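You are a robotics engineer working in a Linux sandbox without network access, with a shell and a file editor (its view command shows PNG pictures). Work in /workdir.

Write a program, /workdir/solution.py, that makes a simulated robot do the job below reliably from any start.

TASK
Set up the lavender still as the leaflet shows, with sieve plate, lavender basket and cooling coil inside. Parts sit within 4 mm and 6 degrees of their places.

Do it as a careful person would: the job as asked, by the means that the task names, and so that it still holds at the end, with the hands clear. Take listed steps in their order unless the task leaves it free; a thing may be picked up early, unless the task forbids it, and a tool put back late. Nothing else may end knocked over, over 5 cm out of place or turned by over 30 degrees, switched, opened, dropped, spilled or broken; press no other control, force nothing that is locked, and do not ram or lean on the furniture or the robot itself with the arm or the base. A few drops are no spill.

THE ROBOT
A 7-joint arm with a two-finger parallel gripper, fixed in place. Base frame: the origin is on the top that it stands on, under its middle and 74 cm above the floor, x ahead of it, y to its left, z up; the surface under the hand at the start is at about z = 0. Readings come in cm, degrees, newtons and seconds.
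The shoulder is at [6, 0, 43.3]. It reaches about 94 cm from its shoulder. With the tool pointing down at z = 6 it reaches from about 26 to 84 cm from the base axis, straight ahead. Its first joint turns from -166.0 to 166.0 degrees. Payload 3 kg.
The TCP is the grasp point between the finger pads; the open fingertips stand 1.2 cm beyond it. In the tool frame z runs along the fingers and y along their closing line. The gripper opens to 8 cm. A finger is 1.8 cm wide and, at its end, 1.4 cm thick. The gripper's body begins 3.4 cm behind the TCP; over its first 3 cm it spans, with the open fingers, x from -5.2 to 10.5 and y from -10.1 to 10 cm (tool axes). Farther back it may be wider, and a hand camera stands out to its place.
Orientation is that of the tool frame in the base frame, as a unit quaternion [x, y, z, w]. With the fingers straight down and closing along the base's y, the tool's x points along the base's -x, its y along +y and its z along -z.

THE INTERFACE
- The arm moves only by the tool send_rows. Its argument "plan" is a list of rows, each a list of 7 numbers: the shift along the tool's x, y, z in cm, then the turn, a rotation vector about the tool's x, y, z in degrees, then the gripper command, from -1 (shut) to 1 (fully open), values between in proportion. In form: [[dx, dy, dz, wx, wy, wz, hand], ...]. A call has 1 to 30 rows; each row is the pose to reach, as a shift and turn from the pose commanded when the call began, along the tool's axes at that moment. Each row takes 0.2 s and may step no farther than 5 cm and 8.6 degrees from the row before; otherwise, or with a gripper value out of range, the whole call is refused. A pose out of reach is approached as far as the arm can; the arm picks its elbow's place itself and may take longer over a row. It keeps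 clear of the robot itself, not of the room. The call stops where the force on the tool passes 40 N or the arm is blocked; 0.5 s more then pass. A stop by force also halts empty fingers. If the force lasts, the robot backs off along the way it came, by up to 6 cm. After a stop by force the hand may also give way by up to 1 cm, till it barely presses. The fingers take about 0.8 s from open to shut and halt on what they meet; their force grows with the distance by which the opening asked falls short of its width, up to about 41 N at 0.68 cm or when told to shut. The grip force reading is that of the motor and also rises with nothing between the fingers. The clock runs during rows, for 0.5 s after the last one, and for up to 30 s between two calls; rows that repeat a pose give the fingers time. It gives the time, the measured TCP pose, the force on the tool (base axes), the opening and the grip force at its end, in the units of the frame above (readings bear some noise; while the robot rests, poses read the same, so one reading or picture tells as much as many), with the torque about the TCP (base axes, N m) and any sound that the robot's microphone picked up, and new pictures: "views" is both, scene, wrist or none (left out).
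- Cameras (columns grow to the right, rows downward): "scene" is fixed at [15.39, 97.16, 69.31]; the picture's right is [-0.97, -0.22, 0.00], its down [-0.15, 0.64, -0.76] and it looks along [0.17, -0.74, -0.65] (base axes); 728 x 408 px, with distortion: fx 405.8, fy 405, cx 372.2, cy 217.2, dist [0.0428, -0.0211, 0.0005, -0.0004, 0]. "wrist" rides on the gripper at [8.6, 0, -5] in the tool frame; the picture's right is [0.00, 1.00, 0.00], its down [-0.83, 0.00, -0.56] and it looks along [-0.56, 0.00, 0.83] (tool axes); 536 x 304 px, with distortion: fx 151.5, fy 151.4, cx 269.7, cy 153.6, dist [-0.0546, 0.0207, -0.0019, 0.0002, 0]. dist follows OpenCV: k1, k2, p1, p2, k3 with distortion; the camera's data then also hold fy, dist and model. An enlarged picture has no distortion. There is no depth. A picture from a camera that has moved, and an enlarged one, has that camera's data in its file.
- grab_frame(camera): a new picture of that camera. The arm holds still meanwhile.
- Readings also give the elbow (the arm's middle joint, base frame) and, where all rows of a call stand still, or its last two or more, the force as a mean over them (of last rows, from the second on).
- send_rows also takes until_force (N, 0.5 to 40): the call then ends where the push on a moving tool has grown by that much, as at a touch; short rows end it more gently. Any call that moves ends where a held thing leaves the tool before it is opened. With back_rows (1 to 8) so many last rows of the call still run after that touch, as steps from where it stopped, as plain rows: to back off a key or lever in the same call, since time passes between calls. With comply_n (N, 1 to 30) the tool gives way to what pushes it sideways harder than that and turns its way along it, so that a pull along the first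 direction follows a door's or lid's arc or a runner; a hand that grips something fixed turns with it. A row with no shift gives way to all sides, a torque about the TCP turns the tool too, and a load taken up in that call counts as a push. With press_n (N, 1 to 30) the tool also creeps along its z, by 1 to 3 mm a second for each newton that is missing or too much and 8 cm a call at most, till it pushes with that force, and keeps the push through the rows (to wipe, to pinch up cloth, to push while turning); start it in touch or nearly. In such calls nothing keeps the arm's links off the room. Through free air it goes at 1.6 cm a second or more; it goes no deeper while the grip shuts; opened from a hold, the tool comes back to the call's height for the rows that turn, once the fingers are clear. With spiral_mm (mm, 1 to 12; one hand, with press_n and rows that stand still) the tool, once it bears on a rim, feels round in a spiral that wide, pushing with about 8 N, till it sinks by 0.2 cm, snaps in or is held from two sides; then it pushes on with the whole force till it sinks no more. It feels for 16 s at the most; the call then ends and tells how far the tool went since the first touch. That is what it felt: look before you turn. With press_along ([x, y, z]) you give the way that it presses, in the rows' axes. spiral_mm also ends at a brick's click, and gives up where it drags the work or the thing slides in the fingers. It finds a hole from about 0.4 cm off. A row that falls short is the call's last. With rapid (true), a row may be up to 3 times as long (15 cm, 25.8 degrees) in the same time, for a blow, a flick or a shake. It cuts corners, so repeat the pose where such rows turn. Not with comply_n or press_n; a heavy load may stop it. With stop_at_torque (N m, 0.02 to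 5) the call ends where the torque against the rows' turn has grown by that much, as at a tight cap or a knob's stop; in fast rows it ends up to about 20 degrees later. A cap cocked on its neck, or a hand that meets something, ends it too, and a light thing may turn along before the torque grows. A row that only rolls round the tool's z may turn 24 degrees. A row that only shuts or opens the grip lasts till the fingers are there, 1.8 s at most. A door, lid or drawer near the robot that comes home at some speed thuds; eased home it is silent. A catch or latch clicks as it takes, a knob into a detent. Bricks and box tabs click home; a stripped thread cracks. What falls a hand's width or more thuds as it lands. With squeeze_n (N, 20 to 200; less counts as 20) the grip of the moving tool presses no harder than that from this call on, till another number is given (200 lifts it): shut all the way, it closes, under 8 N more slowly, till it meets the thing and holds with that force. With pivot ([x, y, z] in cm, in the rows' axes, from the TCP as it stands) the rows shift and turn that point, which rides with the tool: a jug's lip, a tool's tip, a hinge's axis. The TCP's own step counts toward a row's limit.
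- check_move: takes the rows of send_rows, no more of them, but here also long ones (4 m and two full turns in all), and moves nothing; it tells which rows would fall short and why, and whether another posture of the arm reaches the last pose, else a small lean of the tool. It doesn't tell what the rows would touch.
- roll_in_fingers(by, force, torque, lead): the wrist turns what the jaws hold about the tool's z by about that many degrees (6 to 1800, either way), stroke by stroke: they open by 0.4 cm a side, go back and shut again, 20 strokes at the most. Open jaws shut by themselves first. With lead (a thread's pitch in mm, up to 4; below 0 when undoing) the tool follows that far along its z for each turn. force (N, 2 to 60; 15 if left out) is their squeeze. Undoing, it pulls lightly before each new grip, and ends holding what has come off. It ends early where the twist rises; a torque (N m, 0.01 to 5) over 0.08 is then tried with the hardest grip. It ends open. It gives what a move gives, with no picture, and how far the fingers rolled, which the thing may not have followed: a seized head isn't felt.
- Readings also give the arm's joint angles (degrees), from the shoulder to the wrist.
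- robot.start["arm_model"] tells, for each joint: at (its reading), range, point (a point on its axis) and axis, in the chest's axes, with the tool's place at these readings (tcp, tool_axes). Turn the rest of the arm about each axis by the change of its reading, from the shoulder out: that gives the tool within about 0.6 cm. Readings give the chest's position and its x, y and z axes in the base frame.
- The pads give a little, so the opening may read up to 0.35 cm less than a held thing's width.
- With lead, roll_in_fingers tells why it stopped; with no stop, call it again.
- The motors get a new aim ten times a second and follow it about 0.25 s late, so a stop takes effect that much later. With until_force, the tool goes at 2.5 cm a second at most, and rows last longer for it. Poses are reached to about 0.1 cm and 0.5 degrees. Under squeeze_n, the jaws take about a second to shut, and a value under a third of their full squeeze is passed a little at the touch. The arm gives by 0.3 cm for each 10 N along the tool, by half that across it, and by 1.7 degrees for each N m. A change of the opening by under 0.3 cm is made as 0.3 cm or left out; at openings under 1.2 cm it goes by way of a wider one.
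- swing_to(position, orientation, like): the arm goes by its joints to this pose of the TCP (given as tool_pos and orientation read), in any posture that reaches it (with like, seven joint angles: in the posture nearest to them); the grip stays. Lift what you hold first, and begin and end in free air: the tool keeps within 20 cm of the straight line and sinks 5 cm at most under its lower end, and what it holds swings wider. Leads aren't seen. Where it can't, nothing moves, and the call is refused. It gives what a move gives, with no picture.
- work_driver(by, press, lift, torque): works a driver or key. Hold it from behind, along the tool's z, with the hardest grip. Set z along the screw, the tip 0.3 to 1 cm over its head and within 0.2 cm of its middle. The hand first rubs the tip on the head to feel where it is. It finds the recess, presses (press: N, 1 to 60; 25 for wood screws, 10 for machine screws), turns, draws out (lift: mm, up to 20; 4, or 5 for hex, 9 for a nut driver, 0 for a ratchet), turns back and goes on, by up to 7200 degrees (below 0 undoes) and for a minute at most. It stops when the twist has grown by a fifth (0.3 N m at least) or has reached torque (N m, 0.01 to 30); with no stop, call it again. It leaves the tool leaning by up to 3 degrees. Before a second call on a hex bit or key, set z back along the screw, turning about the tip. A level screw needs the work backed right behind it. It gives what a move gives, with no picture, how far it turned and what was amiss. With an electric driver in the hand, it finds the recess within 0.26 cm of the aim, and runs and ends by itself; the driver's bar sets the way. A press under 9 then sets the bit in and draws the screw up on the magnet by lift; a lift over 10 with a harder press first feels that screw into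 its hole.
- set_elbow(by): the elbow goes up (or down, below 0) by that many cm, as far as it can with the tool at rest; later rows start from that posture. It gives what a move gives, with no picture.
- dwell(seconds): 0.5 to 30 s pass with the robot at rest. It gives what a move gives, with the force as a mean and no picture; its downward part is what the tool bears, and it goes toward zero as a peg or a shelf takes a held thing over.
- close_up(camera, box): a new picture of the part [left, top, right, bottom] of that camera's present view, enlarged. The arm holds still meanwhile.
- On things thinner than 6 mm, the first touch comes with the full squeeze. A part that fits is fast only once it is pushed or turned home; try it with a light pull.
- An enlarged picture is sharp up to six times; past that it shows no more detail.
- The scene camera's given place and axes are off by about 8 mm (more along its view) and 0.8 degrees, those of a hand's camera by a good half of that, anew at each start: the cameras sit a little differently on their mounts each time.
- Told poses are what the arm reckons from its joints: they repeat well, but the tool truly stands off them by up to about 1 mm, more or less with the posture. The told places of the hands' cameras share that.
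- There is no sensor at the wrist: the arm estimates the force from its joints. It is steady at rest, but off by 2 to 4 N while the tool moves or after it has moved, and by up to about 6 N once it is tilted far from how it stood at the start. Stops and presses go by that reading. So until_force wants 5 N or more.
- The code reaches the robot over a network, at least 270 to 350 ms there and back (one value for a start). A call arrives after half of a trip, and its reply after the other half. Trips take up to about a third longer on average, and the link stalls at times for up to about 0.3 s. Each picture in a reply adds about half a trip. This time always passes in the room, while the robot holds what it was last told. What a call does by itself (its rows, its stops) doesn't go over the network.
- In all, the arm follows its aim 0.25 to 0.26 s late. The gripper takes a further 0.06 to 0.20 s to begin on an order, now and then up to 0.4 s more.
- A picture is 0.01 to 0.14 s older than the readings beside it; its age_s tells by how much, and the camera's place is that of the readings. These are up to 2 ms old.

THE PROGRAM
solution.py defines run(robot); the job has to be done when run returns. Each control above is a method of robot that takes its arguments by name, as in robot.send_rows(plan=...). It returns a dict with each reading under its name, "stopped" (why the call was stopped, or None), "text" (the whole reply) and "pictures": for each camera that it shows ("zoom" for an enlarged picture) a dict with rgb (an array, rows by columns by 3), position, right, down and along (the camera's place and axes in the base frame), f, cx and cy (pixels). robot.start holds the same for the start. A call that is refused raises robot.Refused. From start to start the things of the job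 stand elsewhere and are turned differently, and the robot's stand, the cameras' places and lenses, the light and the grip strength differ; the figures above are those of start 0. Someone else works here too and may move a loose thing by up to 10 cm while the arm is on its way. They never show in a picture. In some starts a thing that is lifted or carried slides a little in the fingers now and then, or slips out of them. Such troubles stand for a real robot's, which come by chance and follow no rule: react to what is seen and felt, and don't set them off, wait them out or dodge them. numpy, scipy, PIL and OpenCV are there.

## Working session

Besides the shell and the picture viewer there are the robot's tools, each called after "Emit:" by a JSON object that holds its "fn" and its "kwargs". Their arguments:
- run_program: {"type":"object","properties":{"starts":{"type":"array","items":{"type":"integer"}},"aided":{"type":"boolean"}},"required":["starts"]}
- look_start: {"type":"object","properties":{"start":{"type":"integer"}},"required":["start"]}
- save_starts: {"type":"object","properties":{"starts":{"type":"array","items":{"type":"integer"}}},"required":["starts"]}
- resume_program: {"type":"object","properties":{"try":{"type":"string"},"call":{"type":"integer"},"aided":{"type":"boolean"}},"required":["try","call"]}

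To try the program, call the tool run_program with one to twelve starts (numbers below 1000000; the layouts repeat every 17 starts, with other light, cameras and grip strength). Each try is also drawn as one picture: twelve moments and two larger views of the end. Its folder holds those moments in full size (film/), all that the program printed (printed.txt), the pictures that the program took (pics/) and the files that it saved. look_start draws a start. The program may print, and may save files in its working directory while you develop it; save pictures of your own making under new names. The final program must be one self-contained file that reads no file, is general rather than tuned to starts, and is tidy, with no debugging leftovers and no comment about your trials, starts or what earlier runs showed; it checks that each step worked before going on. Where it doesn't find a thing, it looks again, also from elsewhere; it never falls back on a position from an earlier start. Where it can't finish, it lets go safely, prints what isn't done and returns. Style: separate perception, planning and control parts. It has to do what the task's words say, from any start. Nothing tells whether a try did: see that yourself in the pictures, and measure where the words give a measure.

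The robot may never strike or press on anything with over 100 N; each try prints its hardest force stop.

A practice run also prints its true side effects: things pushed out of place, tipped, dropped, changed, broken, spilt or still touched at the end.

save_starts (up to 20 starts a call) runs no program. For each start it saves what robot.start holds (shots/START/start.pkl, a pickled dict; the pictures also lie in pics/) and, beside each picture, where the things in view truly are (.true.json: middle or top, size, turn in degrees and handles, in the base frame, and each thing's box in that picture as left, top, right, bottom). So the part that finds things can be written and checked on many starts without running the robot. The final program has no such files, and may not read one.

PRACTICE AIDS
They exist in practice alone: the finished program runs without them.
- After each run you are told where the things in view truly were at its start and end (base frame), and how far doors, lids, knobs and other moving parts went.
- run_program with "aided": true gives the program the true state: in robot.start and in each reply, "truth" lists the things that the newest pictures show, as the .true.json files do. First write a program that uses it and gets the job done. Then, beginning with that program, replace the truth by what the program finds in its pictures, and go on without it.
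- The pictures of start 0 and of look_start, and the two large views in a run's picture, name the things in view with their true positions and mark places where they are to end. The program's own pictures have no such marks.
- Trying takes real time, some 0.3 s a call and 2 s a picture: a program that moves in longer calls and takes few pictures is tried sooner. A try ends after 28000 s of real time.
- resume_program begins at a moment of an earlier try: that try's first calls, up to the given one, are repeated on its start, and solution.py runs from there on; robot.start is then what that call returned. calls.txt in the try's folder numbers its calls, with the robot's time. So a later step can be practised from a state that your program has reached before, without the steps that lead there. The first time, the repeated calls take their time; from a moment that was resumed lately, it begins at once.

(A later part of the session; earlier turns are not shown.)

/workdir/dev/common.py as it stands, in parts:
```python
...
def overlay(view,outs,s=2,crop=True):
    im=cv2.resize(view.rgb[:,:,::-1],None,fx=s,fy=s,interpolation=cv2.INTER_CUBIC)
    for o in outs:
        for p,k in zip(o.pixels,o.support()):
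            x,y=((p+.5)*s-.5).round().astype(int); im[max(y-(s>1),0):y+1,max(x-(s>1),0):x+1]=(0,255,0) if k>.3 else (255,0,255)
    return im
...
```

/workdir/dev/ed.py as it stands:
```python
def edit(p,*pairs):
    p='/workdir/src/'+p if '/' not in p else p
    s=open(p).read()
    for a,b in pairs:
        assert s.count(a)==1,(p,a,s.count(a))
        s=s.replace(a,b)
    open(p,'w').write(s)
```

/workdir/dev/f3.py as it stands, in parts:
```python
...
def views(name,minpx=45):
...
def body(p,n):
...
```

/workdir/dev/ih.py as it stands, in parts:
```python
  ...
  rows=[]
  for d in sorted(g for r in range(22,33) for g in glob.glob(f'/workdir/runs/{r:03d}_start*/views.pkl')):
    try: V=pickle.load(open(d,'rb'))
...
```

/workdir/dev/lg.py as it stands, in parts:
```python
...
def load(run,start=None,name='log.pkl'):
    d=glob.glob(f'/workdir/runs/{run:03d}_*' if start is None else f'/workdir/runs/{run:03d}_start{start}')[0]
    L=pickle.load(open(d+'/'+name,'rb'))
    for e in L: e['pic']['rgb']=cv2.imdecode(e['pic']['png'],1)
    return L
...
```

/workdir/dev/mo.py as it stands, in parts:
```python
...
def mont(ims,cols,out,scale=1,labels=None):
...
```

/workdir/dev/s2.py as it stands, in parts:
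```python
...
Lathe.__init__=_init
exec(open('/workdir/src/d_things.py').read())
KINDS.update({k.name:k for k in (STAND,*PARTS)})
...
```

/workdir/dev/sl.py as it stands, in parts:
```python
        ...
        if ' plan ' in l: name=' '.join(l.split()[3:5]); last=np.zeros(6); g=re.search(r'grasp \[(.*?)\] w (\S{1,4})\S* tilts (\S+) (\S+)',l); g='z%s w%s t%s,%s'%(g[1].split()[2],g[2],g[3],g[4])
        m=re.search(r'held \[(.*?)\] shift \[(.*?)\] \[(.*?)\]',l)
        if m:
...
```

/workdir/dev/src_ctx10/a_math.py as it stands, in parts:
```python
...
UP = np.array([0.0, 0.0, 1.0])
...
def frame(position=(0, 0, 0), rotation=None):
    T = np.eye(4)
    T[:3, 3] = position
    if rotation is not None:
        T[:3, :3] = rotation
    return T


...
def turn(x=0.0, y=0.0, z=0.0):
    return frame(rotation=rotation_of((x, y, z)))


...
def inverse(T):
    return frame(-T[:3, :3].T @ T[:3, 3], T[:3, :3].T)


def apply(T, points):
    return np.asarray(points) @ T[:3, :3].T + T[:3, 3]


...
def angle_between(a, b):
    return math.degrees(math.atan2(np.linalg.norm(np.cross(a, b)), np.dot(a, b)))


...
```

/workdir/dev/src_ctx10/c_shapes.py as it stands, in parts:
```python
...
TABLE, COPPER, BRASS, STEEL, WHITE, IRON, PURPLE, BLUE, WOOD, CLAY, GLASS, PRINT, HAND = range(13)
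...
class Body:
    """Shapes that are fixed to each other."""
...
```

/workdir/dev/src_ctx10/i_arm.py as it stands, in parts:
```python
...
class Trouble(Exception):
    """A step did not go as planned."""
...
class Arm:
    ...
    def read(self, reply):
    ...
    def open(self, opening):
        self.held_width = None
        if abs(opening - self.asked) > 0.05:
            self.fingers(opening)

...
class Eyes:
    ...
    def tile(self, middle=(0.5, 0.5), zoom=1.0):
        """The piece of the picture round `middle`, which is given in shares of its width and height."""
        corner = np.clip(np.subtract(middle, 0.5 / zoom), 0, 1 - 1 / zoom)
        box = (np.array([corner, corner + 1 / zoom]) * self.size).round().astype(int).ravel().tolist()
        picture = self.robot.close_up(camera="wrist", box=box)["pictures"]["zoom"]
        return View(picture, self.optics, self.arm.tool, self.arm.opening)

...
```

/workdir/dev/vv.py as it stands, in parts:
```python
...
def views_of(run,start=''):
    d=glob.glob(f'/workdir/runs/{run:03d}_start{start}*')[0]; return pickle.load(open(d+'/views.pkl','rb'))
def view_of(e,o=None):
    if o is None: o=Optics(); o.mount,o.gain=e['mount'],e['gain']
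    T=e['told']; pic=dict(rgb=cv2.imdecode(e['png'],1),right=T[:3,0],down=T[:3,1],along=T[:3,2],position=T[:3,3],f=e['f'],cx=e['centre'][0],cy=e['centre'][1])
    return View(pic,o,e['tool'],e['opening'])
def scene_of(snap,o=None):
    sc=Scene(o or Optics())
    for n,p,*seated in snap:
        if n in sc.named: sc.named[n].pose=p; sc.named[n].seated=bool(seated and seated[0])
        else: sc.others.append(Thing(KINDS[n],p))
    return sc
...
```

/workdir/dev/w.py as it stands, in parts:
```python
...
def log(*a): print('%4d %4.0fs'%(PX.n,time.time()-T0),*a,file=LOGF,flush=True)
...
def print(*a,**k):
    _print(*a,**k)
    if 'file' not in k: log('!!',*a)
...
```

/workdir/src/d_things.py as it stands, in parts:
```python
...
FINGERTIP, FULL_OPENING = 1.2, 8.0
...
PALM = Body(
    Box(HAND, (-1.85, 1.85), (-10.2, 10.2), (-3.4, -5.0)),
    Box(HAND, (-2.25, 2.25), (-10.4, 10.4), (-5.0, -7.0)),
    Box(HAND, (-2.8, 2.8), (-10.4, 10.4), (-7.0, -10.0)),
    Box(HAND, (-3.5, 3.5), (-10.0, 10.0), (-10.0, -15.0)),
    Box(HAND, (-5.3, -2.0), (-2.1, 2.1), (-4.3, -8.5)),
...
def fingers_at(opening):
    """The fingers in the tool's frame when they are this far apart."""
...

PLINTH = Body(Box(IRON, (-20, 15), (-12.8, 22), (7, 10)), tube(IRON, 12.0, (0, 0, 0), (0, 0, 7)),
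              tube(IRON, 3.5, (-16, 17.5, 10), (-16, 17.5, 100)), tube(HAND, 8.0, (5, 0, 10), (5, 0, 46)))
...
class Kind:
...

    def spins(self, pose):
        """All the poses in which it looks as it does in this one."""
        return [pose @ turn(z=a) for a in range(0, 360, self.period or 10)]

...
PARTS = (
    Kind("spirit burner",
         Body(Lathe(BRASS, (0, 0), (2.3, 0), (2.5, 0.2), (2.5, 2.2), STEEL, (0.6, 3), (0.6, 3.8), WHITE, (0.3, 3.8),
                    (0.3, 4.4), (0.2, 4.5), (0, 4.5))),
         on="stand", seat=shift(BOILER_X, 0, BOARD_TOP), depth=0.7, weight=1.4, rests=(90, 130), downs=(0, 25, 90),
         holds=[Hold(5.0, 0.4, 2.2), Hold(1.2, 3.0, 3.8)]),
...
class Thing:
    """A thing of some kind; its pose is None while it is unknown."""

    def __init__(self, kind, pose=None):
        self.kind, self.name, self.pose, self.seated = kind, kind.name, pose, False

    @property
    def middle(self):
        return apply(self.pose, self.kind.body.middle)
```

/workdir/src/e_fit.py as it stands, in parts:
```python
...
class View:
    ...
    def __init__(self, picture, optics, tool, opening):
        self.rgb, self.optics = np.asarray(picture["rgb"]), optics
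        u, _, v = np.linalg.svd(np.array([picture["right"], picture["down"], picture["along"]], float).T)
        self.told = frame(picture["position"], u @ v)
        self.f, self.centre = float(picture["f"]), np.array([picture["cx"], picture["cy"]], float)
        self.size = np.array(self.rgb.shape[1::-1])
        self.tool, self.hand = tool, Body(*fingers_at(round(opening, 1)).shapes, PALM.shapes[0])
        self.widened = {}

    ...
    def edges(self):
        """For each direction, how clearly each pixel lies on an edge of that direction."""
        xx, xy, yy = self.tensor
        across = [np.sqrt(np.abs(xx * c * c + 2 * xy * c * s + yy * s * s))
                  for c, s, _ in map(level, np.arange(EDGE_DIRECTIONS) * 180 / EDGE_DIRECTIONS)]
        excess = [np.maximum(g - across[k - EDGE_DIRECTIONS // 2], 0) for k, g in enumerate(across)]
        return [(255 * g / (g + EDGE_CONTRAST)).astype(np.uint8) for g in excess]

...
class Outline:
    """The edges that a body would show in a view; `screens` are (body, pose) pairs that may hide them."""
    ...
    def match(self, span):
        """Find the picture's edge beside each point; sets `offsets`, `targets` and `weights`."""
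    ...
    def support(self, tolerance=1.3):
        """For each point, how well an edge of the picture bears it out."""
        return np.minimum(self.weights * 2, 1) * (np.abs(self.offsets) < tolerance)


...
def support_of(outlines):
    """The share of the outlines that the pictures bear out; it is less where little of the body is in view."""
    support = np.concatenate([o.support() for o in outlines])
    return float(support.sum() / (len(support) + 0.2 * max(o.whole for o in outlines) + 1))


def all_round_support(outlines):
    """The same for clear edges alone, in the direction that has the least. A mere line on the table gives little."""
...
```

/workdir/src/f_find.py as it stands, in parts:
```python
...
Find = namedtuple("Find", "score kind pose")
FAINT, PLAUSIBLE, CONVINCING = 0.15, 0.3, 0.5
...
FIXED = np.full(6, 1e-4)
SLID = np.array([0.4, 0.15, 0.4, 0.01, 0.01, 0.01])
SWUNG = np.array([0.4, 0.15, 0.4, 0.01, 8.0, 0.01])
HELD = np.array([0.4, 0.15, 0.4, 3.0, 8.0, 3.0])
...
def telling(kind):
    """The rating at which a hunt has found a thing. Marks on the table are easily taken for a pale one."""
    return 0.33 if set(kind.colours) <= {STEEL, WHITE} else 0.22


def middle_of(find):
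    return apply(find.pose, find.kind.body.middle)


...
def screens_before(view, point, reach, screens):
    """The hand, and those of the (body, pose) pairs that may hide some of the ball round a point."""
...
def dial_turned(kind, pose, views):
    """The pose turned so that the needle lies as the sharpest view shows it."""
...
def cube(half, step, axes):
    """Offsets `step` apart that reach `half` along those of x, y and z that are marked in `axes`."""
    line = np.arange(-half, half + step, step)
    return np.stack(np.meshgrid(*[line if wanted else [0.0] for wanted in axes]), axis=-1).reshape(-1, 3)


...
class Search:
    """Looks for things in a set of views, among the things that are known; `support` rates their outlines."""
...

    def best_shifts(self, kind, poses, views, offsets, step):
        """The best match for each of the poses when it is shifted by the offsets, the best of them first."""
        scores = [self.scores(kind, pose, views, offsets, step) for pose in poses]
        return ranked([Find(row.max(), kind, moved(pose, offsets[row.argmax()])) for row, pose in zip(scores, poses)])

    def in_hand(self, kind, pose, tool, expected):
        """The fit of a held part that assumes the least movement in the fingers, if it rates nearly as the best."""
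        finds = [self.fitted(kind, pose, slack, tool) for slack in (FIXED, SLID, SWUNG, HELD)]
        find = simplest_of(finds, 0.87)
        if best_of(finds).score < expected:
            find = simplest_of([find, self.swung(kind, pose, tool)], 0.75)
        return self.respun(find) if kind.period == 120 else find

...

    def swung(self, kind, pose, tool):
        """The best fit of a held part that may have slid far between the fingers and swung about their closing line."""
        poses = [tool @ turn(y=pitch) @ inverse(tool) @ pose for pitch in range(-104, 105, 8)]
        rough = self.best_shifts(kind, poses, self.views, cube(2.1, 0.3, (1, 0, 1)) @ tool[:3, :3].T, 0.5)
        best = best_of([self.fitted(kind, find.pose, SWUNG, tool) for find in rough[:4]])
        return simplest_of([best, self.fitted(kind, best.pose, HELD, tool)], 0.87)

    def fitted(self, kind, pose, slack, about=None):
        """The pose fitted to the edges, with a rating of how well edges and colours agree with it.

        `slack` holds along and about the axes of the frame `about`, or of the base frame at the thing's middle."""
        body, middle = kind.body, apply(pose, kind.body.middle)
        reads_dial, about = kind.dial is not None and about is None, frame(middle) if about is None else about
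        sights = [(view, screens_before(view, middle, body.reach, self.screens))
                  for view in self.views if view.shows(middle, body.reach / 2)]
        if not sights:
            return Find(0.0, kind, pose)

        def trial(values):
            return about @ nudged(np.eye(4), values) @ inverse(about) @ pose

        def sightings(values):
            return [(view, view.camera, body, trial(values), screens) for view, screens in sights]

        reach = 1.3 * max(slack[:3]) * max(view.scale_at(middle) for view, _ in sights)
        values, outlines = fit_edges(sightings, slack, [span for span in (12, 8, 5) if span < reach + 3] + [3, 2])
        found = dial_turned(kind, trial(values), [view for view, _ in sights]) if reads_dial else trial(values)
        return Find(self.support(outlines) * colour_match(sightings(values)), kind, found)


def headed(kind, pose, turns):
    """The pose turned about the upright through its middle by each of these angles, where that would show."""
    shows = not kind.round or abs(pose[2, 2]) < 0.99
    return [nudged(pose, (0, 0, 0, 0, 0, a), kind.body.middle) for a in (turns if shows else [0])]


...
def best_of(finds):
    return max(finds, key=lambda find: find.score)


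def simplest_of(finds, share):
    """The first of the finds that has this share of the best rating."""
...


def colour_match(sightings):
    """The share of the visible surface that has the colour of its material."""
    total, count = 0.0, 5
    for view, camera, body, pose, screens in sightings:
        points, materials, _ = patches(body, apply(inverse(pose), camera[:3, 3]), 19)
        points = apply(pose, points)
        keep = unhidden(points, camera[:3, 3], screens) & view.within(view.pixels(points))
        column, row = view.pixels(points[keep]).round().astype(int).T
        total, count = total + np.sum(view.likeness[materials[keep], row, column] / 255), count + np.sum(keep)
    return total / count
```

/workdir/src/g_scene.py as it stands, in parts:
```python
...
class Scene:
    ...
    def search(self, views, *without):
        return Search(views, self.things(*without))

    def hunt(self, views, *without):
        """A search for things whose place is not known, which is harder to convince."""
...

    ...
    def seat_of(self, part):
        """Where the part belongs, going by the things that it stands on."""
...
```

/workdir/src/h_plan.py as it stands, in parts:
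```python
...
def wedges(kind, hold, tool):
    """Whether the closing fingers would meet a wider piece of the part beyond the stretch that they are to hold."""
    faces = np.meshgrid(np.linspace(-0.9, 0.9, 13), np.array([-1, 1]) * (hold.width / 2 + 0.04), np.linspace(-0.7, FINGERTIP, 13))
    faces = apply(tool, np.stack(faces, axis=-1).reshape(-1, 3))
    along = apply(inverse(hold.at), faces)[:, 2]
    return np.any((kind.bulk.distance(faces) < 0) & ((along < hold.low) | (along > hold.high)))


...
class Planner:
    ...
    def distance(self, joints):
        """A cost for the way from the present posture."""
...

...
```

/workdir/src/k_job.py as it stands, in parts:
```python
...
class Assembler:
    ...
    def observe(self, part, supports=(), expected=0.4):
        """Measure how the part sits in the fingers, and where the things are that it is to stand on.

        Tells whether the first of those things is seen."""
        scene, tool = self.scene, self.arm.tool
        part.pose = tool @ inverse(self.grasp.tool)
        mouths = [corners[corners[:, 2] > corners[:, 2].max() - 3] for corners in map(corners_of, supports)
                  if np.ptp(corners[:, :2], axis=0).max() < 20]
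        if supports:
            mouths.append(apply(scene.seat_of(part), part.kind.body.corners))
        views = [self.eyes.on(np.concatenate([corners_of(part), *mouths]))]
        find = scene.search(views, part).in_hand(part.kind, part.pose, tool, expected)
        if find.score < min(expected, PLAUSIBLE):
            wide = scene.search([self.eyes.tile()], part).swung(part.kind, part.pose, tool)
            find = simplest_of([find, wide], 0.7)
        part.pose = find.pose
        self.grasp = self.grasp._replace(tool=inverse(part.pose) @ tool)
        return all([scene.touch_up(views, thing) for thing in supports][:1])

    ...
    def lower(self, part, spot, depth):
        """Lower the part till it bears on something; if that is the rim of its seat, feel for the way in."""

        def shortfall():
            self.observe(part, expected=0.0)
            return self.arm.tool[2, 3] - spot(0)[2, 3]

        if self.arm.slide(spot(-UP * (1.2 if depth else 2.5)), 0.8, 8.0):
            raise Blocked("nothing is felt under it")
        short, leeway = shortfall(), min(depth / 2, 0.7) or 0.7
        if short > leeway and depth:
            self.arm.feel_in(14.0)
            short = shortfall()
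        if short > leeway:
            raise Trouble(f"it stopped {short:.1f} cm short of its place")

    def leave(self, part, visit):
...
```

```bash
cd /workdir/dev && rm -rf src_ctx11 && cp -r ../src src_ctx11 && python3 - <<'E'
from ed import edit
edit('d_things.py',('''PLINTH = Body(''','''def pad_faces(opening, beyond=0.0, count=13):
    """Points in the tool's frame on the faces of the two pads, which are taken to reach so far `beyond` their edges."""
    x, z = np.linspace(-0.9 - beyond, 0.9 + beyond, count), np.linspace(-0.7 - beyond, FINGERTIP + beyond, count)
    return np.stack(np.meshgrid(x, [-opening / 2, opening / 2], z), axis=-1).reshape(-1, 3)


PLINTH = Body('''))
edit('h_plan.py',('''    faces = np.meshgrid(np.linspace(-0.9, 0.9, 13), np.array([-1, 1]) * (hold.width / 2 + 0.04), np.linspace(-0.7, FINGERTIP, 13))
    faces = apply(tool, np.stack(faces, axis=-1).reshape(-1, 3))
''','''    faces = apply(tool, pad_faces(hold.width + 0.08))
'''))
edit('e_fit.py',('''        self.tool, self.hand = tool, Body(*fingers_at(round(opening, 1)).shapes, PALM.shapes[0])
''','''        self.tool, self.opening, self.hand = tool, opening, Body(*fingers_at(round(opening, 1)).shapes, PALM.shapes[0])
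'''))
edit('f_find.py',('''    def best_shifts(self, kind, poses, views, offsets, step):
        """The best match for each of the poses when it is shifted by the offsets, the best of them first."""
        scores = [self.scores(kind, pose, views, offsets, step) for pose in poses]
''','''    def best_shifts(self, kind, poses, views, offsets, step, odds=lambda pose: 1.0):
        """The best match for each of the poses when it is shifted by the offsets, the best of them first."""
        scores = [self.scores(kind, pose, views, offsets, step) * odds(pose) for pose in poses]
'''),
('''    def in_hand(self, kind, pose, tool, expected):
        """The fit of a held part that assumes the least movement in the fingers, if it rates nearly as the best."""
        finds = [self.fitted(kind, pose, slack, tool) for slack in (FIXED, SLID, SWUNG, HELD)]
        find = simplest_of(finds, 0.87)
        if best_of(finds).score < expected:
            find = simplest_of([find, self.swung(kind, pose, tool)], 0.75)
''','''    def in_hand(self, kind, pose, expected):
        """The fit of a held part that assumes the least movement in the fingers, if it rates nearly as the best."""
        finds = [self.held(kind, pose, slack) for slack in (FIXED, SLID, SWUNG, HELD)]
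        find = simplest_of(finds, 0.87)
        if best_of(finds).score < expected:
            find = simplest_of([find, self.swung(kind, pose)], 0.75)
'''),
('''    def swung(self, kind, pose, tool):
        """The best fit of a held part that may have slid far between the fingers and swung about their closing line."""
        poses = [tool @ turn(y=pitch) @ inverse(tool) @ pose for pitch in range(-104, 105, 8)]
        rough = self.best_shifts(kind, poses, self.views, cube(2.1, 0.3, (1, 0, 1)) @ tool[:3, :3].T, 0.5)
        best = best_of([self.fitted(kind, find.pose, SWUNG, tool) for find in rough[:4]])
        return simplest_of([best, self.fitted(kind, best.pose, HELD, tool)], 0.87)
''','''    def swung(self, kind, pose):
        """The best fit of a held part that may have slid far between the fingers and swung about their closing line."""
        view, tool = self.views[0], self.views[0].tool
        poses = [tool @ turn(y=pitch) @ inverse(tool) @ pose for pitch in range(-104, 105, 8)]
        offsets = cube(2.1, 0.3, (1, 0, 1)) @ tool[:3, :3].T
        rough = self.best_shifts(kind, poses, [view], offsets, 0.5, lambda pose: pinched(kind, pose, view, offsets))
        best = best_of([self.held(kind, find.pose, SWUNG) for find in rough[:4]])
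        return simplest_of([best, self.held(kind, best.pose, HELD)], 0.87)

    def held(self, kind, pose, slack):
        """The fit of a part in the fingers, with the slack in the tool's frame."""
        find = self.fitted(kind, pose, slack, self.views[0].tool)
        return find._replace(score=find.score * pinched(kind, find.pose, self.views[0], np.zeros((1, 3)))[0])
'''),
('''def headed(kind''','''def pinched(kind, pose, view, offsets):
    """For each offset of the pose, how well the part would fill the gap between the pads, up to 1."""
    faces = apply(view.tool, pad_faces(view.opening, 0.25, 7)) - offsets[:, None]
    play = kind.body.distance(apply(inverse(pose), faces.reshape(-1, 3))).reshape(len(offsets), 2, -1).min(axis=2)
    return np.clip(1.6 - 5 * play.mean(axis=1), 0.1, 1)


def headed(kind'''))
edit('k_job.py',('in_hand(part.kind, part.pose, tool, expected)','in_hand(part.kind, part.pose, expected)'),('.swung(part.kind, part.pose, tool)','.swung(part.kind, part.pose)'))
E
cat > ih2.py <<'E'
from vv import *
import sys
new_pinched=pinched
def err(e,k,p):
    c=[u for u in e['truth'] if u['name'].endswith(k.name)]
    if not c: return (-1,-1)
    P=apply(p,k.body.corners)
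    return round(min(np.linalg.norm(m-c[0]['centre']) for m in (apply(p,k.body.middle),(P.min(0)+P.max(0))/2)),1),round(abs(angle_between(p[:3,2],UP)-c[0]['tilt']))
half=int(sys.argv[1]); N=0
for d in sorted(g for r in range(24,33) for g in glob.glob(f'/workdir/runs/{r:03d}_start*/views.pkl'))[half::2]:
    try: V=pickle.load(open(d,'rb'))
    except Exception as ex: continue
    slow={int(l.split()[0]) for l in open(d.replace('views.pkl','log.txt')) if re.search(r'held \[\d+, \d+, \d+, \d+, ',l) and max(map(int,re.search(r'held \[(.*?)\]',l)[1].split(',')[:4]))<40} if (re:=__import__('re')) else 0
    seen={}
    for i,e in enumerate(V):
        if e.get('held') and e['n'] in slow:
            k=[k for k in PARTS if k.name==e['held']][0]
            if k.period==120: continue
            seen[k.name]=seen.get(k.name,0)+1
            if seen[k.name]>2: continue
            sc=scene_of(e['before']); part=sc.named[k.name]; v=view_of(e)
            out=[]
            for f in (lambda k,p,v,o: np.ones(len(o)),new_pinched):
                pinched=f; t=time.time(); r=sc.search([v],part).in_hand(k,part.pose,0.4); out.append((round(r.score,2),err(e,k,r.pose),round(time.time()-t,1)))
            N+=1
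            if out[0][1]!=out[1][1] or out[1][1][0]>0.6: print(d.split('/')[3],e['n'],k.name,err(e,k,part.pose),*out,flush=True)
print(N)
E
(OMP_NUM_THREADS=1 timeout 560 python3 ih2.py 0 > /tmp/a.txt 2>&1 &  OMP_NUM_THREADS=1 timeout 560 python3 ih2.py 1 > /tmp/b.txt 2>&1; wait); cat /tmp/a.txt /tmp/b.txt | sed 's/np.float64//g'
```

```text
024_start11 417 swan neck ((0.2), 1) ((0.14), ((4.5), 85), 1.1) ((0.14), ((4.5), 85), 1.1)
024_start11 419 swan neck ((4.6), 83) ((0.14), ((4.6), 83), 1.1) ((0.14), ((4.6), 83), 1.1)
031_start131 622 swan neck ((0.6), 1) ((0.2), ((0.7), 1), 1.2) ((0.2), ((0.7), 1), 1.1)
032_start143 332 funnel ((3.1), 25) ((0.15), ((2.6), 11), 0.5) ((0.15), ((2.6), 11), 0.5)
032_start143 530 cooling coil ((0.4), 1) ((0.38), ((4.3), 21), 0.9) ((0.38), ((4.3), 21), 0.9)
032_start150 212 short column ((69.9), 1) ((0.38), ((70.1), 1), 0.6) ((0.38), ((70.1), 1), 0.5)
032_start150 222 short column ((44.4), 0) ((0.39), ((44.4), 0), 0.6) ((0.39), ((44.4), 0), 0.6)
81
024_start6 607 swan neck ((1.2), 8) ((0.27), ((0.9), 6), 1.1) ((0.27), ((0.9), 6), 1.0)
031_start128 501 swan neck ((1.6), 7) ((0.29), ((1.3), 5), 1.4) ((0.29), ((1.3), 5), 1.3)
031_start128 743 thermometer ((0.1), 0) ((0.32), ((1.8), 74), 0.5) ((0.32), ((1.8), 74), 0.4)
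031_start128 744 thermometer ((1.8), 74) ((0.32), ((1.8), 74), 0.5) ((0.32), ((1.8), 74), 0.4)
65
```

```bash
cd /workdir/dev && grep -E "^ (52[0-9]|53[0-9]) " ../runs/032_start143/log.txt | cut -c1-200;  grep -E "^ (73[0-9]|74[0-9]) " ../runs/031_start128/log.txt | cut -c1-200; cat > ih3.py <<'E'
from vv import *
ims=[]
for run,st,n in ((32,'143',530),(31,'128',743),(32,'143',328)):
    e=[e for e in views_of(run,st) if e['n']==n][0]; k=[k for k in PARTS if k.name==e['held']][0]
    sc=scene_of(e['before']); part=sc.named[k.name]; v=view_of(e); S=sc.search([v],part)
    fs=[S.held(k,part.pose,s) for s in (FIXED,SLID,SWUNG,HELD)]+[S.swung(k,part.pose)]
    for f in fs:
        scr=screens_before(v,middle_of(f),k.body.reach,S.screens); o=[Outline(v,v.camera,k.body,f.pose,scr).match(2)]
        print(n,'%.2f sup %.2f allround %.2f col %.2f pinch %.2f'%(f.score,support_of(o),all_round_support(o),colour_match([(v,v.camera,k.body,f.pose,scr)]),pinched(k,f.pose,v,np.zeros((1,3)))[0]))
    for f in (fs[1],fs[-1]):
        ims.append(overlay(v,[Outline(v,v.camera,k.body,f.pose,screens_before(v,middle_of(f),k.body.reach,S.screens)).match(2)],2))
mont(ims,2,'/workdir/v/a.png',0.62)
E
OMP_NUM_THREADS=1 python3 ih3.py
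```

```text
 523 1178s     support tall cooler 0 -
 523 1178s   held [36, 41, 41, 41, 0] shift [-0.02  0.04  0.02] [-0. -0.  0.] err[0.01 0.06 0.07] tilt 0.1/1 toseat [ 0.02 -0.04 14.08] 0.1 w2.09 F [ 0.5 -0.8 -2. ]
 527 1182s     support tall cooler 0 err[ 0.18 -0.03 -0.01] tilt 0.0/0
 527 1182s   held [36, 41, 41, 39, 0] shift [-0.05  0.    0.07] [ 0. -0. -0.] err[ 0.03 -0.08  0.1 ] tilt 0.2/1 toseat [ 0.01 -0.06 12.31] 0.2 w2.09 F [-1.4  0.4 -2.3]
 530 1192s     support tall cooler 57 err[-0.    0.02 -0.01] tilt 0.0/0
 530 1192s   held [11, 28, 25, 25, 57] shift [-0.03 -0.   -0.14] [ 0. -0. -0.] err[-0.16  0.09  0.34] tilt 0.2/1 toseat [-0.02  0.06  1.15] 0.2 w2.09 F [ 0.6  0.2 -2. ]
 531 1202s   stop send_rows stopped in row 7: touch; t [-2.1, -0.1, 0.4] [22.9, -21.2, 24.52]
 532 1204s   held [1, 12, 12, 12] shift [-0.11  0.02 -0.28] [ 0. -0. -0.] err[-0.22  0.13  0.31] tilt 0.4/1 toseat [-0.08  0.17  0.31] 0.4 w2.09 F [-2.1 -0.1  0.4]
 535 1211s   left stayed/came [0, 0] open 3.35
 536 1212s   NOT SITS [0, 0, 0] err[-0.22  0.13  0.31] tilt 0.4/1 rel [-0.08  0.17  0.31]
 536 1212s !! cooling coil: it is not clearly seen in its seat
 536 1212s  FIND cooling coil
 730 1502s     refit thermometer s0.66 err[0.04 0.05 0.  ] tilt 180.0/180 yaw-105.0
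 733 1505s     refit thermometer s0.59 err[0.02 0.07 0.  ] tilt 180.0/180 yaw-105.0
 739 1509s   held [38, 44, 44, 44] shift [-0.09 -0.04  0.11] [ 0. -0. -0.] err[0.09 0.03 0.14] tilt 179.9/180 yaw-105.0 toseat [-49.   -22.81 -26.29] 180.0 w0.48 F [ 1.4 -3.4  1.1]
 739 1510s  PARK thermometer c16.4 [ -4.89 -35.69   2.11] tilt 30 [-103.   32.   -0.  143.  -84.   30. -190.]
 743 1516s   held [2, 10, 11, 11, 24] shift [ 0.76 -0.05  0.38] [ -0.  -86.5  -0. ] err[ 1.01 -0.27 -1.43] tilt 173.5/100 yaw-147.4  w0.48 F [-4.1 -0.7  0.9]
 743 1516s !! thermometer: it has moved in the fingers, or its seat has
 744 1517s   held [30, 31, 35, 32, 24] shift [ 0.75 -0.03  0.33] [ -0.  -86.5  -0. ] err[ 1.06 -0.26 -1.45] tilt 173.5/100 yaw-147.4 toseat [-37.18 -28.17 -26.28] 173.9 w0.48 F [-4.1 -0.7  0.9]
 744 1518s  PARK thermometer c14.7 [ 37.51 -33.09   2.11] tilt 43 [-35.  40.  -1. 127. -69.  46. -18.]
 749 1525s   held [16, 21, 22, 21, 23] shift [ 3.47  0.06 -0.84] [ -0.  -20.1  -0. ] err[ 0.22  0.06 -3.43] tilt 166.2/174 yaw-105.8  w0.48 F [-4.2  1.3  0.6]
 749 1525s !! thermometer: it has moved in the fingers, or its seat has
530 0.11 sup 0.16 allround 0.09 col 0.71 pinch 1.00
530 0.28 sup 0.35 allround 0.29 col 0.80 pinch 1.00
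530 0.26 sup 0.42 allround 0.36 col 0.62 pinch 1.00
530 0.26 sup 0.42 allround 0.36 col 0.62 pinch 1.00
530 0.38 sup 0.46 allround 0.32 col 0.81 pinch 1.00
743 0.03 sup 0.10 allround 0.06 col 0.27 pinch 1.00
743 0.11 sup 0.59 allround 0.47 col 0.18 pinch 1.00
743 0.11 sup 0.61 allround 0.49 col 0.18 pinch 1.00
743 0.11 sup 0.62 allround 0.49 col 0.18 pinch 1.00
743 0.32 sup 0.38 allround 0.14 col 0.85 pinch 1.00
328 0.18 sup 0.48 allround 0.40 col 0.37 pinch 1.00
328 0.21 sup 0.62 allround 0.58 col 0.34 pinch 1.00
328 0.22 sup 0.68 allround 0.56 col 0.32 pinch 1.00
328 0.23 sup 0.69 allround 0.61 col 0.34 pinch 1.00
328 0.27 sup 0.32 allround 0.05 col 0.83 pinch 1.00
```

View /workdir/v/a.png

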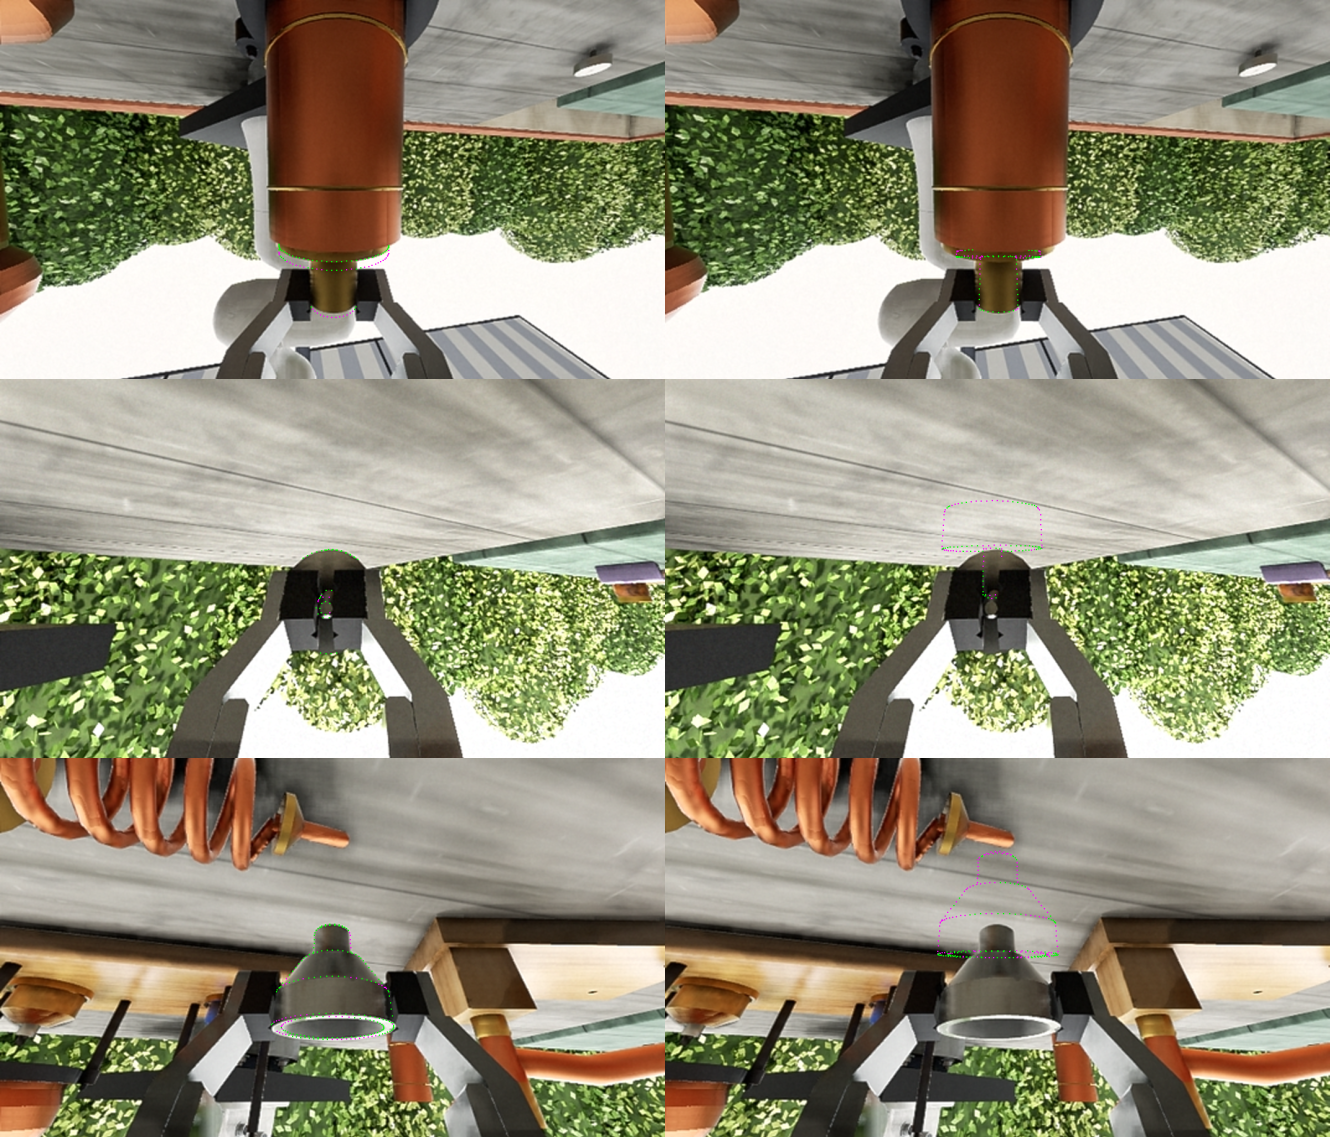

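```bash
cd /workdir/dev && python3 - <<'E'
from ed import edit
edit('d_things.py',('''    def spins(self, pose):''','''    @property
    def pale(self):
        return set(self.colours) <= {STEEL, WHITE}

    def spins(self, pose):'''))
edit('f_find.py',('0.33 if set(kind.colours) <= {STEEL, WHITE} else 0.22','0.33 if kind.pale else 0.22'),
('''            find = simplest_of([find, self.swung(kind, pose)], 0.75)
''','''            hunt = Search(self.views, self.known, all_round_support)
            find = simplest_of([hunt.held(kind, find.pose, FIXED), hunt.swung(kind, pose)], 0.75)
'''),
('''    def fitted(self, kind, pose, slack, about=None):
        """The pose fitted to the edges, with a rating of how well edges and colours agree with it.

        `slack` holds along and about the axes of the frame `about`, or of the base frame at the thing's middle."""
        body, middle = kind.body, apply(pose, kind.body.middle)
        reads_dial, about = kind.dial is not None and about is None, frame(middle) if about is None else about
''','''    def fitted(self, kind, pose, slack, grip=None):
        """The pose fitted to the edges, with a rating of how well edges and colours agree with it.

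        `slack` holds in the base's axes at the thing's middle, or for a held part in the frame `grip`.
        Steel mirrors the hand that holds it, so its colour then tells little."""
        body, middle = kind.body, apply(pose, kind.body.middle)
        about = frame(middle) if grip is None else grip
'''),
('''        found = dial_turned(kind, trial(values), [view for view, _ in sights]) if reads_dial else trial(values)
        return Find(self.support(outlines) * colour_match(sightings(values)), kind, found)
''','''        found, colour = trial(values), colour_match(sightings(values))
        if grip is None and kind.dial is not None:
            found = dial_turned(kind, found, [view for view, _ in sights])
        elif grip is not None and kind.pale:
            colour = max(colour, 0.7)
        return Find(self.support(outlines) * colour, kind, found)
'''))
edit('k_job.py',('wide = scene.search([self.eyes.tile()], part).swung','wide = scene.hunt([self.eyes.tile()], part).swung'))
E
cat > ih2.py <<'E'
from vv import *
import sys,re
def err(e,k,p):
    c=[u for u in e['truth'] if u['name'].endswith(k.name)]
    if not c: return (-1,-1)
    P=apply(p,k.body.corners)
    return round(min(np.linalg.norm(m-c[0]['centre']) for m in (apply(p,k.body.middle),(P.min(0)+P.max(0))/2)),1),round(abs(angle_between(p[:3,2],UP)-c[0]['tilt']))
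half=int(sys.argv[1]); N=0; low=0
for d in sorted(g for r in range(22,33) for g in glob.glob(f'/workdir/runs/{r:03d}_start*/views.pkl'))[half::2]:
    try: V=pickle.load(open(d,'rb'))
    except Exception as ex: continue
    slow={int(l.split()[0]) for l in open(d.replace('views.pkl','log.txt')) if re.search(r'held \[\d+, \d+, \d+, \d+, ',l) and max(map(int,re.search(r'held \[(.*?)\]',l)[1].split(',')[:4]))<40}
    seen={}
    for i,e in enumerate(V):
        if e.get('held') and e['n'] in slow:
            k=[k for k in PARTS if k.name==e['held']][0]
            if k.period==120: continue
            sc=scene_of(e['before']); part=sc.named[k.name]; v=view_of(e)
            if np.linalg.norm(part.pose[:3,3]-sc.seat_of(part)[:3,3])<k.depth+1: continue
            seen[k.name]=seen.get(k.name,0)+1
            if seen[k.name]>3: continue
            r=sc.search([v],part).in_hand(k,part.pose,0.4); old=[s[1] for s in e['after'] if s[0]==k.name][0]
            N+=1; low+=r.score<.3; a,b,c=err(e,k,part.pose),err(e,k,old),err(e,k,r.pose)
            if max(a[0],b[0],c[0])>0.5: print(d.split('/')[3],e['n'],k.name,'before',a,'old',b,'new',c,round(r.score,2),flush=True)
print(N,low)
E
(OMP_NUM_THREADS=1 timeout 560 python3 ih2.py 0 > /tmp/a.txt 2>&1 &  OMP_NUM_THREADS=1 timeout 560 python3 ih2.py 1 > /tmp/b.txt 2>&1; wait); cat /tmp/a.txt /tmp/b.txt | sed 's/np.float64//g'
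```

```text
024_start11 417 swan neck before ((0.2), 1) old ((4.6), 83) new ((4.5), 85) 0.09
024_start11 419 swan neck before ((4.6), 83) old ((4.6), 83) new ((4.6), 83) 0.09
024_start11 421 swan neck before ((4.6), 83) old ((4.6), 83) new ((4.6), 83) 0.08
030_start107 329 blue flask before ((0.3), 0) old ((2.0), 7) new ((0.2), 0) 0.28
030_start107 332 blue flask before ((2.0), 7) old ((2.0), 7) new ((2.0), 7) 0.27
031_start125 613 funnel before ((1.1), 41) old ((0.2), 2) new ((0.2), 2) 0.37
031_start125 870 swan neck before ((0.4), 0) old ((1.2), 0) new ((0.4), 0) 0.11
031_start125 872 swan neck before ((1.2), 0) old ((1.2), 1) new ((1.3), 0) 0.16
031_start131 622 swan neck before ((0.6), 1) old ((0.7), 1) new ((0.7), 1) 0.12
032_start143 328 funnel before ((0.1), 1) old ((2.4), 24) new ((0.0), 1) 0.43
032_start143 332 funnel before ((3.1), 25) old ((3.1), 25) new ((2.6), 11) 0.21
032_start143 392 funnel before ((2.2), 1) old ((0.1), 0) new ((0.1), 0) 0.36
032_start150 212 short column before ((69.9), 1) old ((70.1), 1) new ((70.1), 1) 0.33
032_start150 222 short column before ((44.4), 0) old ((44.4), 0) new ((44.4), 0) 0.3
032_start150 224 short column before ((44.4), 0) old ((44.4), 0) new ((44.4), 0) 0.27
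52 30
024_start6 172 short column before ((2.5), 0) old ((0.1), 0) new ((0.1), 0) 0.54
024_start6 602 swan neck before ((0.1), 1) old ((1.2), 7) new ((0.2), 0) 0.16
024_start6 607 swan neck before ((1.2), 8) old ((0.9), 6) new ((1.1), 26) 0.15
031_start128 494 swan neck before ((0.3), 3) old ((1.6), 4) new ((1.3), 3) 0.13
031_start128 501 swan neck before ((1.6), 7) old ((0.5), 5) new ((1.3), 5) 0.18
031_start128 743 thermometer before ((0.1), 0) old ((1.8), 74) new ((0.1), 0) 0.41
031_start128 744 thermometer before ((1.8), 74) old ((1.8), 74) new ((3.1), 64) 0.13
031_start128 749 thermometer before ((1.8), 74) old ((3.4), 8) new ((1.4), 168) 0.21
032_start139 457 cooling coil before ((0.9), 9) old ((0.1), 1) new ((0.5), 5) 0.28
43 19
```

```bash
cd /workdir/dev && sed -i "s/for run,st,n in .*/for run,st,n in ((31,'128',494),(31,'131',622),(32,'139',457)):/" ih3.py && sed -i "s/+\[S.swung/+[sc.hunt([v],part).swung/" ih3.py && OMP_NUM_THREADS=1 python3 ih3.py; grep -E "^ (48[0-9]|49[0-9]|50[0-9]) " ../runs/031_start128/log.txt | cut -c1-200
```

```text
494 0.12 sup 0.24 allround 0.14 col 0.51 pinch 1.00
494 0.15 sup 0.26 allround 0.14 col 0.56 pinch 1.00
494 0.16 sup 0.26 allround 0.14 col 0.61 pinch 1.00
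494 0.17 sup 0.30 allround 0.18 col 0.57 pinch 1.00
494 0.13 sup 0.35 allround 0.21 col 0.60 pinch 1.00
622 0.15 sup 0.25 allround 0.15 col 0.60 pinch 1.00
622 0.20 sup 0.31 allround 0.18 col 0.64 pinch 1.00
622 0.20 sup 0.31 allround 0.19 col 0.64 pinch 1.00
622 0.20 sup 0.31 allround 0.19 col 0.64 pinch 1.00
622 0.11 sup 0.27 allround 0.16 col 0.70 pinch 1.00
457 0.18 sup 0.28 allround 0.18 col 0.63 pinch 1.00
457 0.25 sup 0.39 allround 0.29 col 0.64 pinch 1.00
457 0.33 sup 0.47 allround 0.39 col 0.70 pinch 1.00
457 0.34 sup 0.48 allround 0.40 col 0.70 pinch 1.00
457 0.37 sup 0.56 allround 0.45 col 0.81 pinch 1.00
 480  933s   EXAMINE swan neck True 3 views best 47 [ -7.59 -37.14   1.03] err[ 0.11 -0.04  0.03] tilt 90.7/91 yaw0.0 78s
 480  944s  plan swan neck c9.0(0.2 0.7) grasp [7.   0.45 7.6 ] w 1.28 tilts 1 0 open 3.2800000000000002 2.48 depth 0.0 0.0 11s
 484  957s     refit swan neck s0.43 err[ 0.14  0.01 -0.01] tilt 91.4/91 yaw0.4
 487  960s     refit swan neck s0.41 err[ 0.12  0.03 -0.04] tilt 90.4/91 yaw0.5
 494  968s   held [11, 15, 14, 17, 10] shift [ 0.11  0.07 -1.46] [-1.  -0.8 -2. ] err[ 0.09  0.15 -1.57] tilt 89.3/93 yaw6.3 toseat [-46.61 -23.25 -21.11] 142.1 w1.28 F [ 0.5 -1.8 -2.3]
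 494  968s  insert swan neck c1.4 [32.07 -7.58 23.13] tilt 89 [-39.  18.   0. 127.   8. 123.  93.]
 501  978s     support onion dome 44 err[-0.12 -0.    0.03] tilt 0.0/0
 501  978s     support cooling coil 39 err[-0.02 -0.02 -0.01] tilt 0.0/0
 501  978s   held [19, 21, 20, 23, 12] shift [-0.38  0.28 -0.47] [-2.   7.5 -3.5] err[-0.19  0.5   0.09] tilt 1.8/7 yaw7.9 toseat [ 0.07 -0.02  3.91] 8.0 w1.28 F [-0.3 -3.6  3.9]
 501  978s !! swan neck: it has moved in the fingers, or its seat has
 503  981s   held [29, 30, 31, 27, 17] shift [-0.38  0.28 -0.47] [-2.   7.5 -3.5] err[-0.19  0.5   0.09] tilt 1.8/7 yaw7.9 toseat [ 0.07 -0.02  3.91] 8.0 w1.28 F [-0.3 -3.6  3.9]
 503  981s  PARK swan neck c0.8 [ 36.58 -21.24   1.  ] tilt 8 [-41.  38.  -2. 135.   8.  15. -18.]
 509  990s   held [17, 22, 18, 20, 19] shift [-0.3   0.26 -0.35] [-2.   7.5 -3.5] err[-0.29  0.11 -0.37] tilt 89.8/94 yaw4.9  w1.28 F [ 0.8 -0.1  1. ]
```

View /workdir/v/a.png

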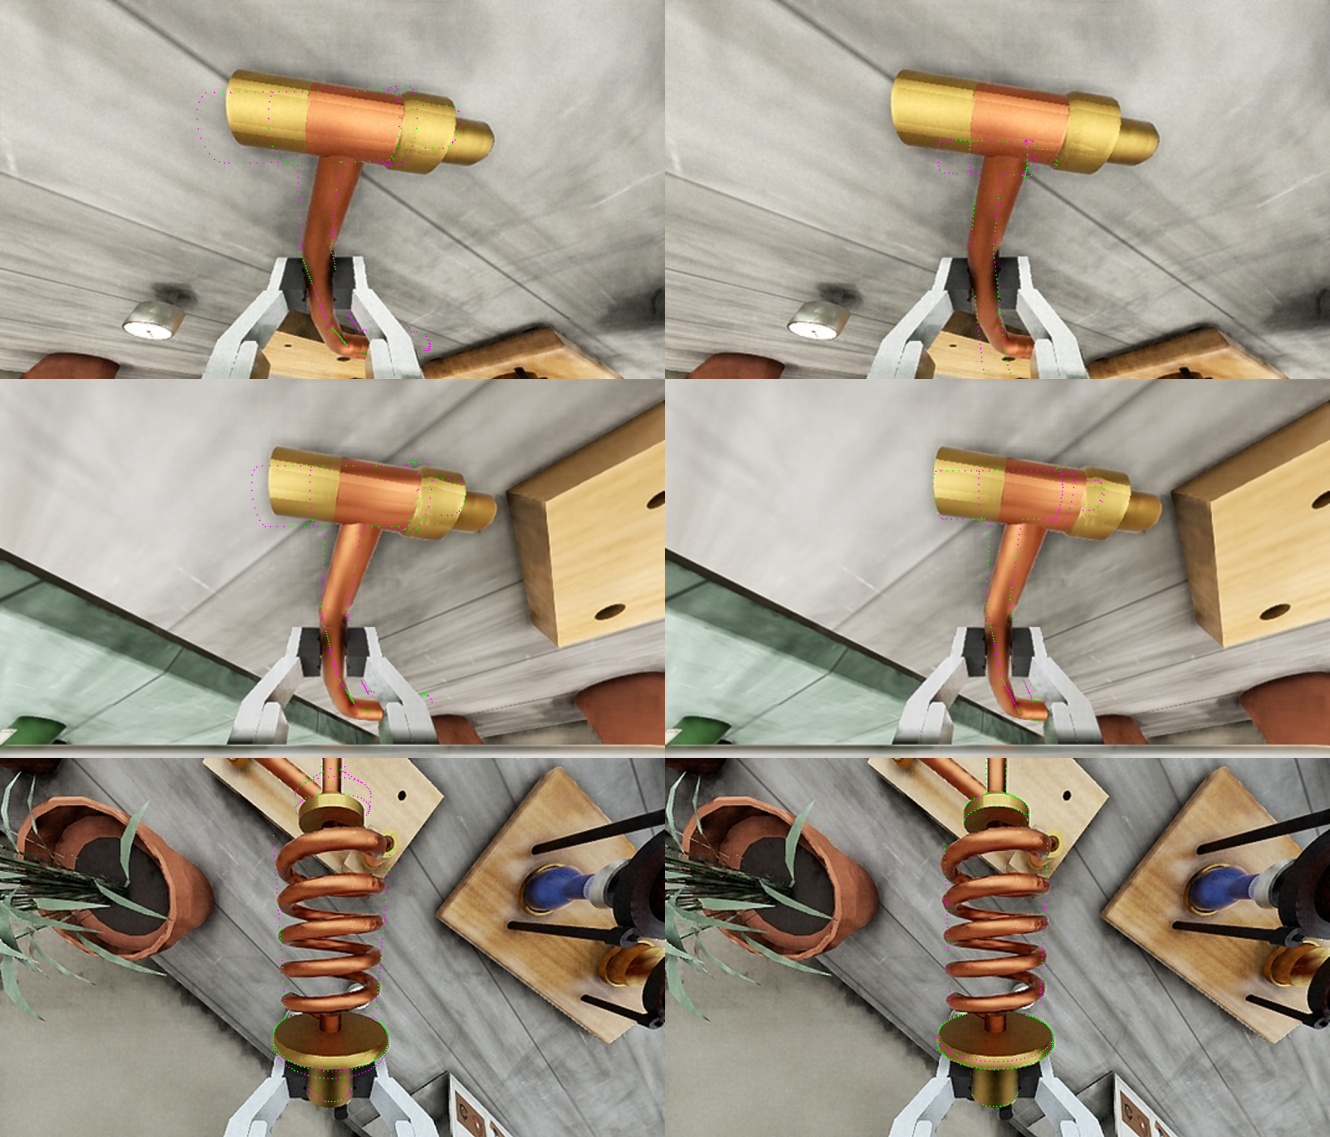

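```bash
cd /workdir/dev && python3 - <<'E'
from ed import edit
edit('f_find.py',('''            find = simplest_of([hunt.held(kind, find.pose, FIXED), hunt.swung(kind, pose)], 0.75)
''','''            find = unless_beaten(hunt.held(kind, find.pose, FIXED), hunt.swung(kind, pose), 1.25)
'''),
('''def colour_match(''','''def unless_beaten(find, rival, factor):
    """The find, or a rival that is more than faint and rates higher by this factor."""
    return rival if rival.score > max(FAINT, factor * find.score) else find


def colour_match('''))
edit('k_job.py',('''            wide = scene.hunt([self.eyes.tile()], part).swung(part.kind, part.pose)
            find = simplest_of([find, wide], 0.7)
''','''            find = unless_beaten(find, scene.hunt([self.eyes.tile()], part).swung(part.kind, part.pose), 1.4)
'''))
E
python3 - <<'E'
import re,glob,numpy as np,collections
D=collections.defaultdict(list)
for f in sorted(g for r in range(25,33) for g in glob.glob(f'/workdir/runs/{r:03d}_start*/log.txt')):
    L=open(f).read().split('\n'); name=None; park=False
    for i,l in enumerate(L):
        if '=====' in l: name=l.split('===== ')[1]
        if ' insert ' in l: park=False
        if ' PARK ' in l: park=True
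        if 'stop send_rows' in l and 'touch' in l and 'held' in L[i+1] and not park:
            m=re.search(r'toseat \[(.*?)\]',L[i+1])
            if m:
                z=float(m[1].split()[2]); D[name].append(z)
                if z<-0.35: print(f.split('/')[3],name,L[i+1][:170])
for k,v in D.items(): print(k,len(v),np.percentile(v,[0,5,50,95,100]).round(2))
E
```

```text
032_start143 funnel  342  835s   held [1, 0, 1, 0] shift [-1.93  0.1  -2.1 ] [  5.5 -29.2  -2.6] err[ 1.76 -0.88 -2.62] tilt 0.2/30 toseat [-0.    0.09 -1.02] 0.2 w3.96 F [-2.1 -0.2 -0.2]
large ring 32 [-0.08 -0.04  0.02  0.15  1.39]
sieve plate 32 [-0.05 -0.04  0.02  0.11  0.13]
short column 31 [-0.17 -0.12 -0.07  0.05  0.18]
lavender basket 31 [-0.17 -0.12 -0.02  0.46  0.56]
onion dome 29 [-0.09 -0.07 -0.02  0.08  0.14]
blue flask 25 [-0.25 -0.19  0.    0.12  0.13]
funnel 27 [-1.02 -0.02  0.02  0.1   0.15]
small ring 26 [-0.09 -0.07 -0.01  0.04  0.06]
tall cooler 26 [-0.22 -0.07  0.06  0.14  0.15]
cooling coil 26 [-0.04  0.    0.13  0.53  0.55]
swan neck 25 [-0.12 -0.09  0.06  0.53  0.92]
thermometer 22 [-0.12 -0.11  0.02  0.08  0.11]
spirit burner 28 [-0.06 -0.04  0.02  0.19  0.24]
boiler 31 [-0.1  -0.08  0.    0.11  0.37]
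```

```bash
cd /workdir/dev && python3 - <<'E'
from ed import edit
edit('k_job.py',('''        if short > leeway:
            raise Trouble(f"it stopped {short:.1f} cm short of its place")
''','''        if short > leeway or depth and short < -0.6:
            raise Trouble(f"it stopped {abs(short):.1f} cm from its place")
'''))
E
cd .. && ./build.sh dev/w.py
```

```text
2689 solution.py
```

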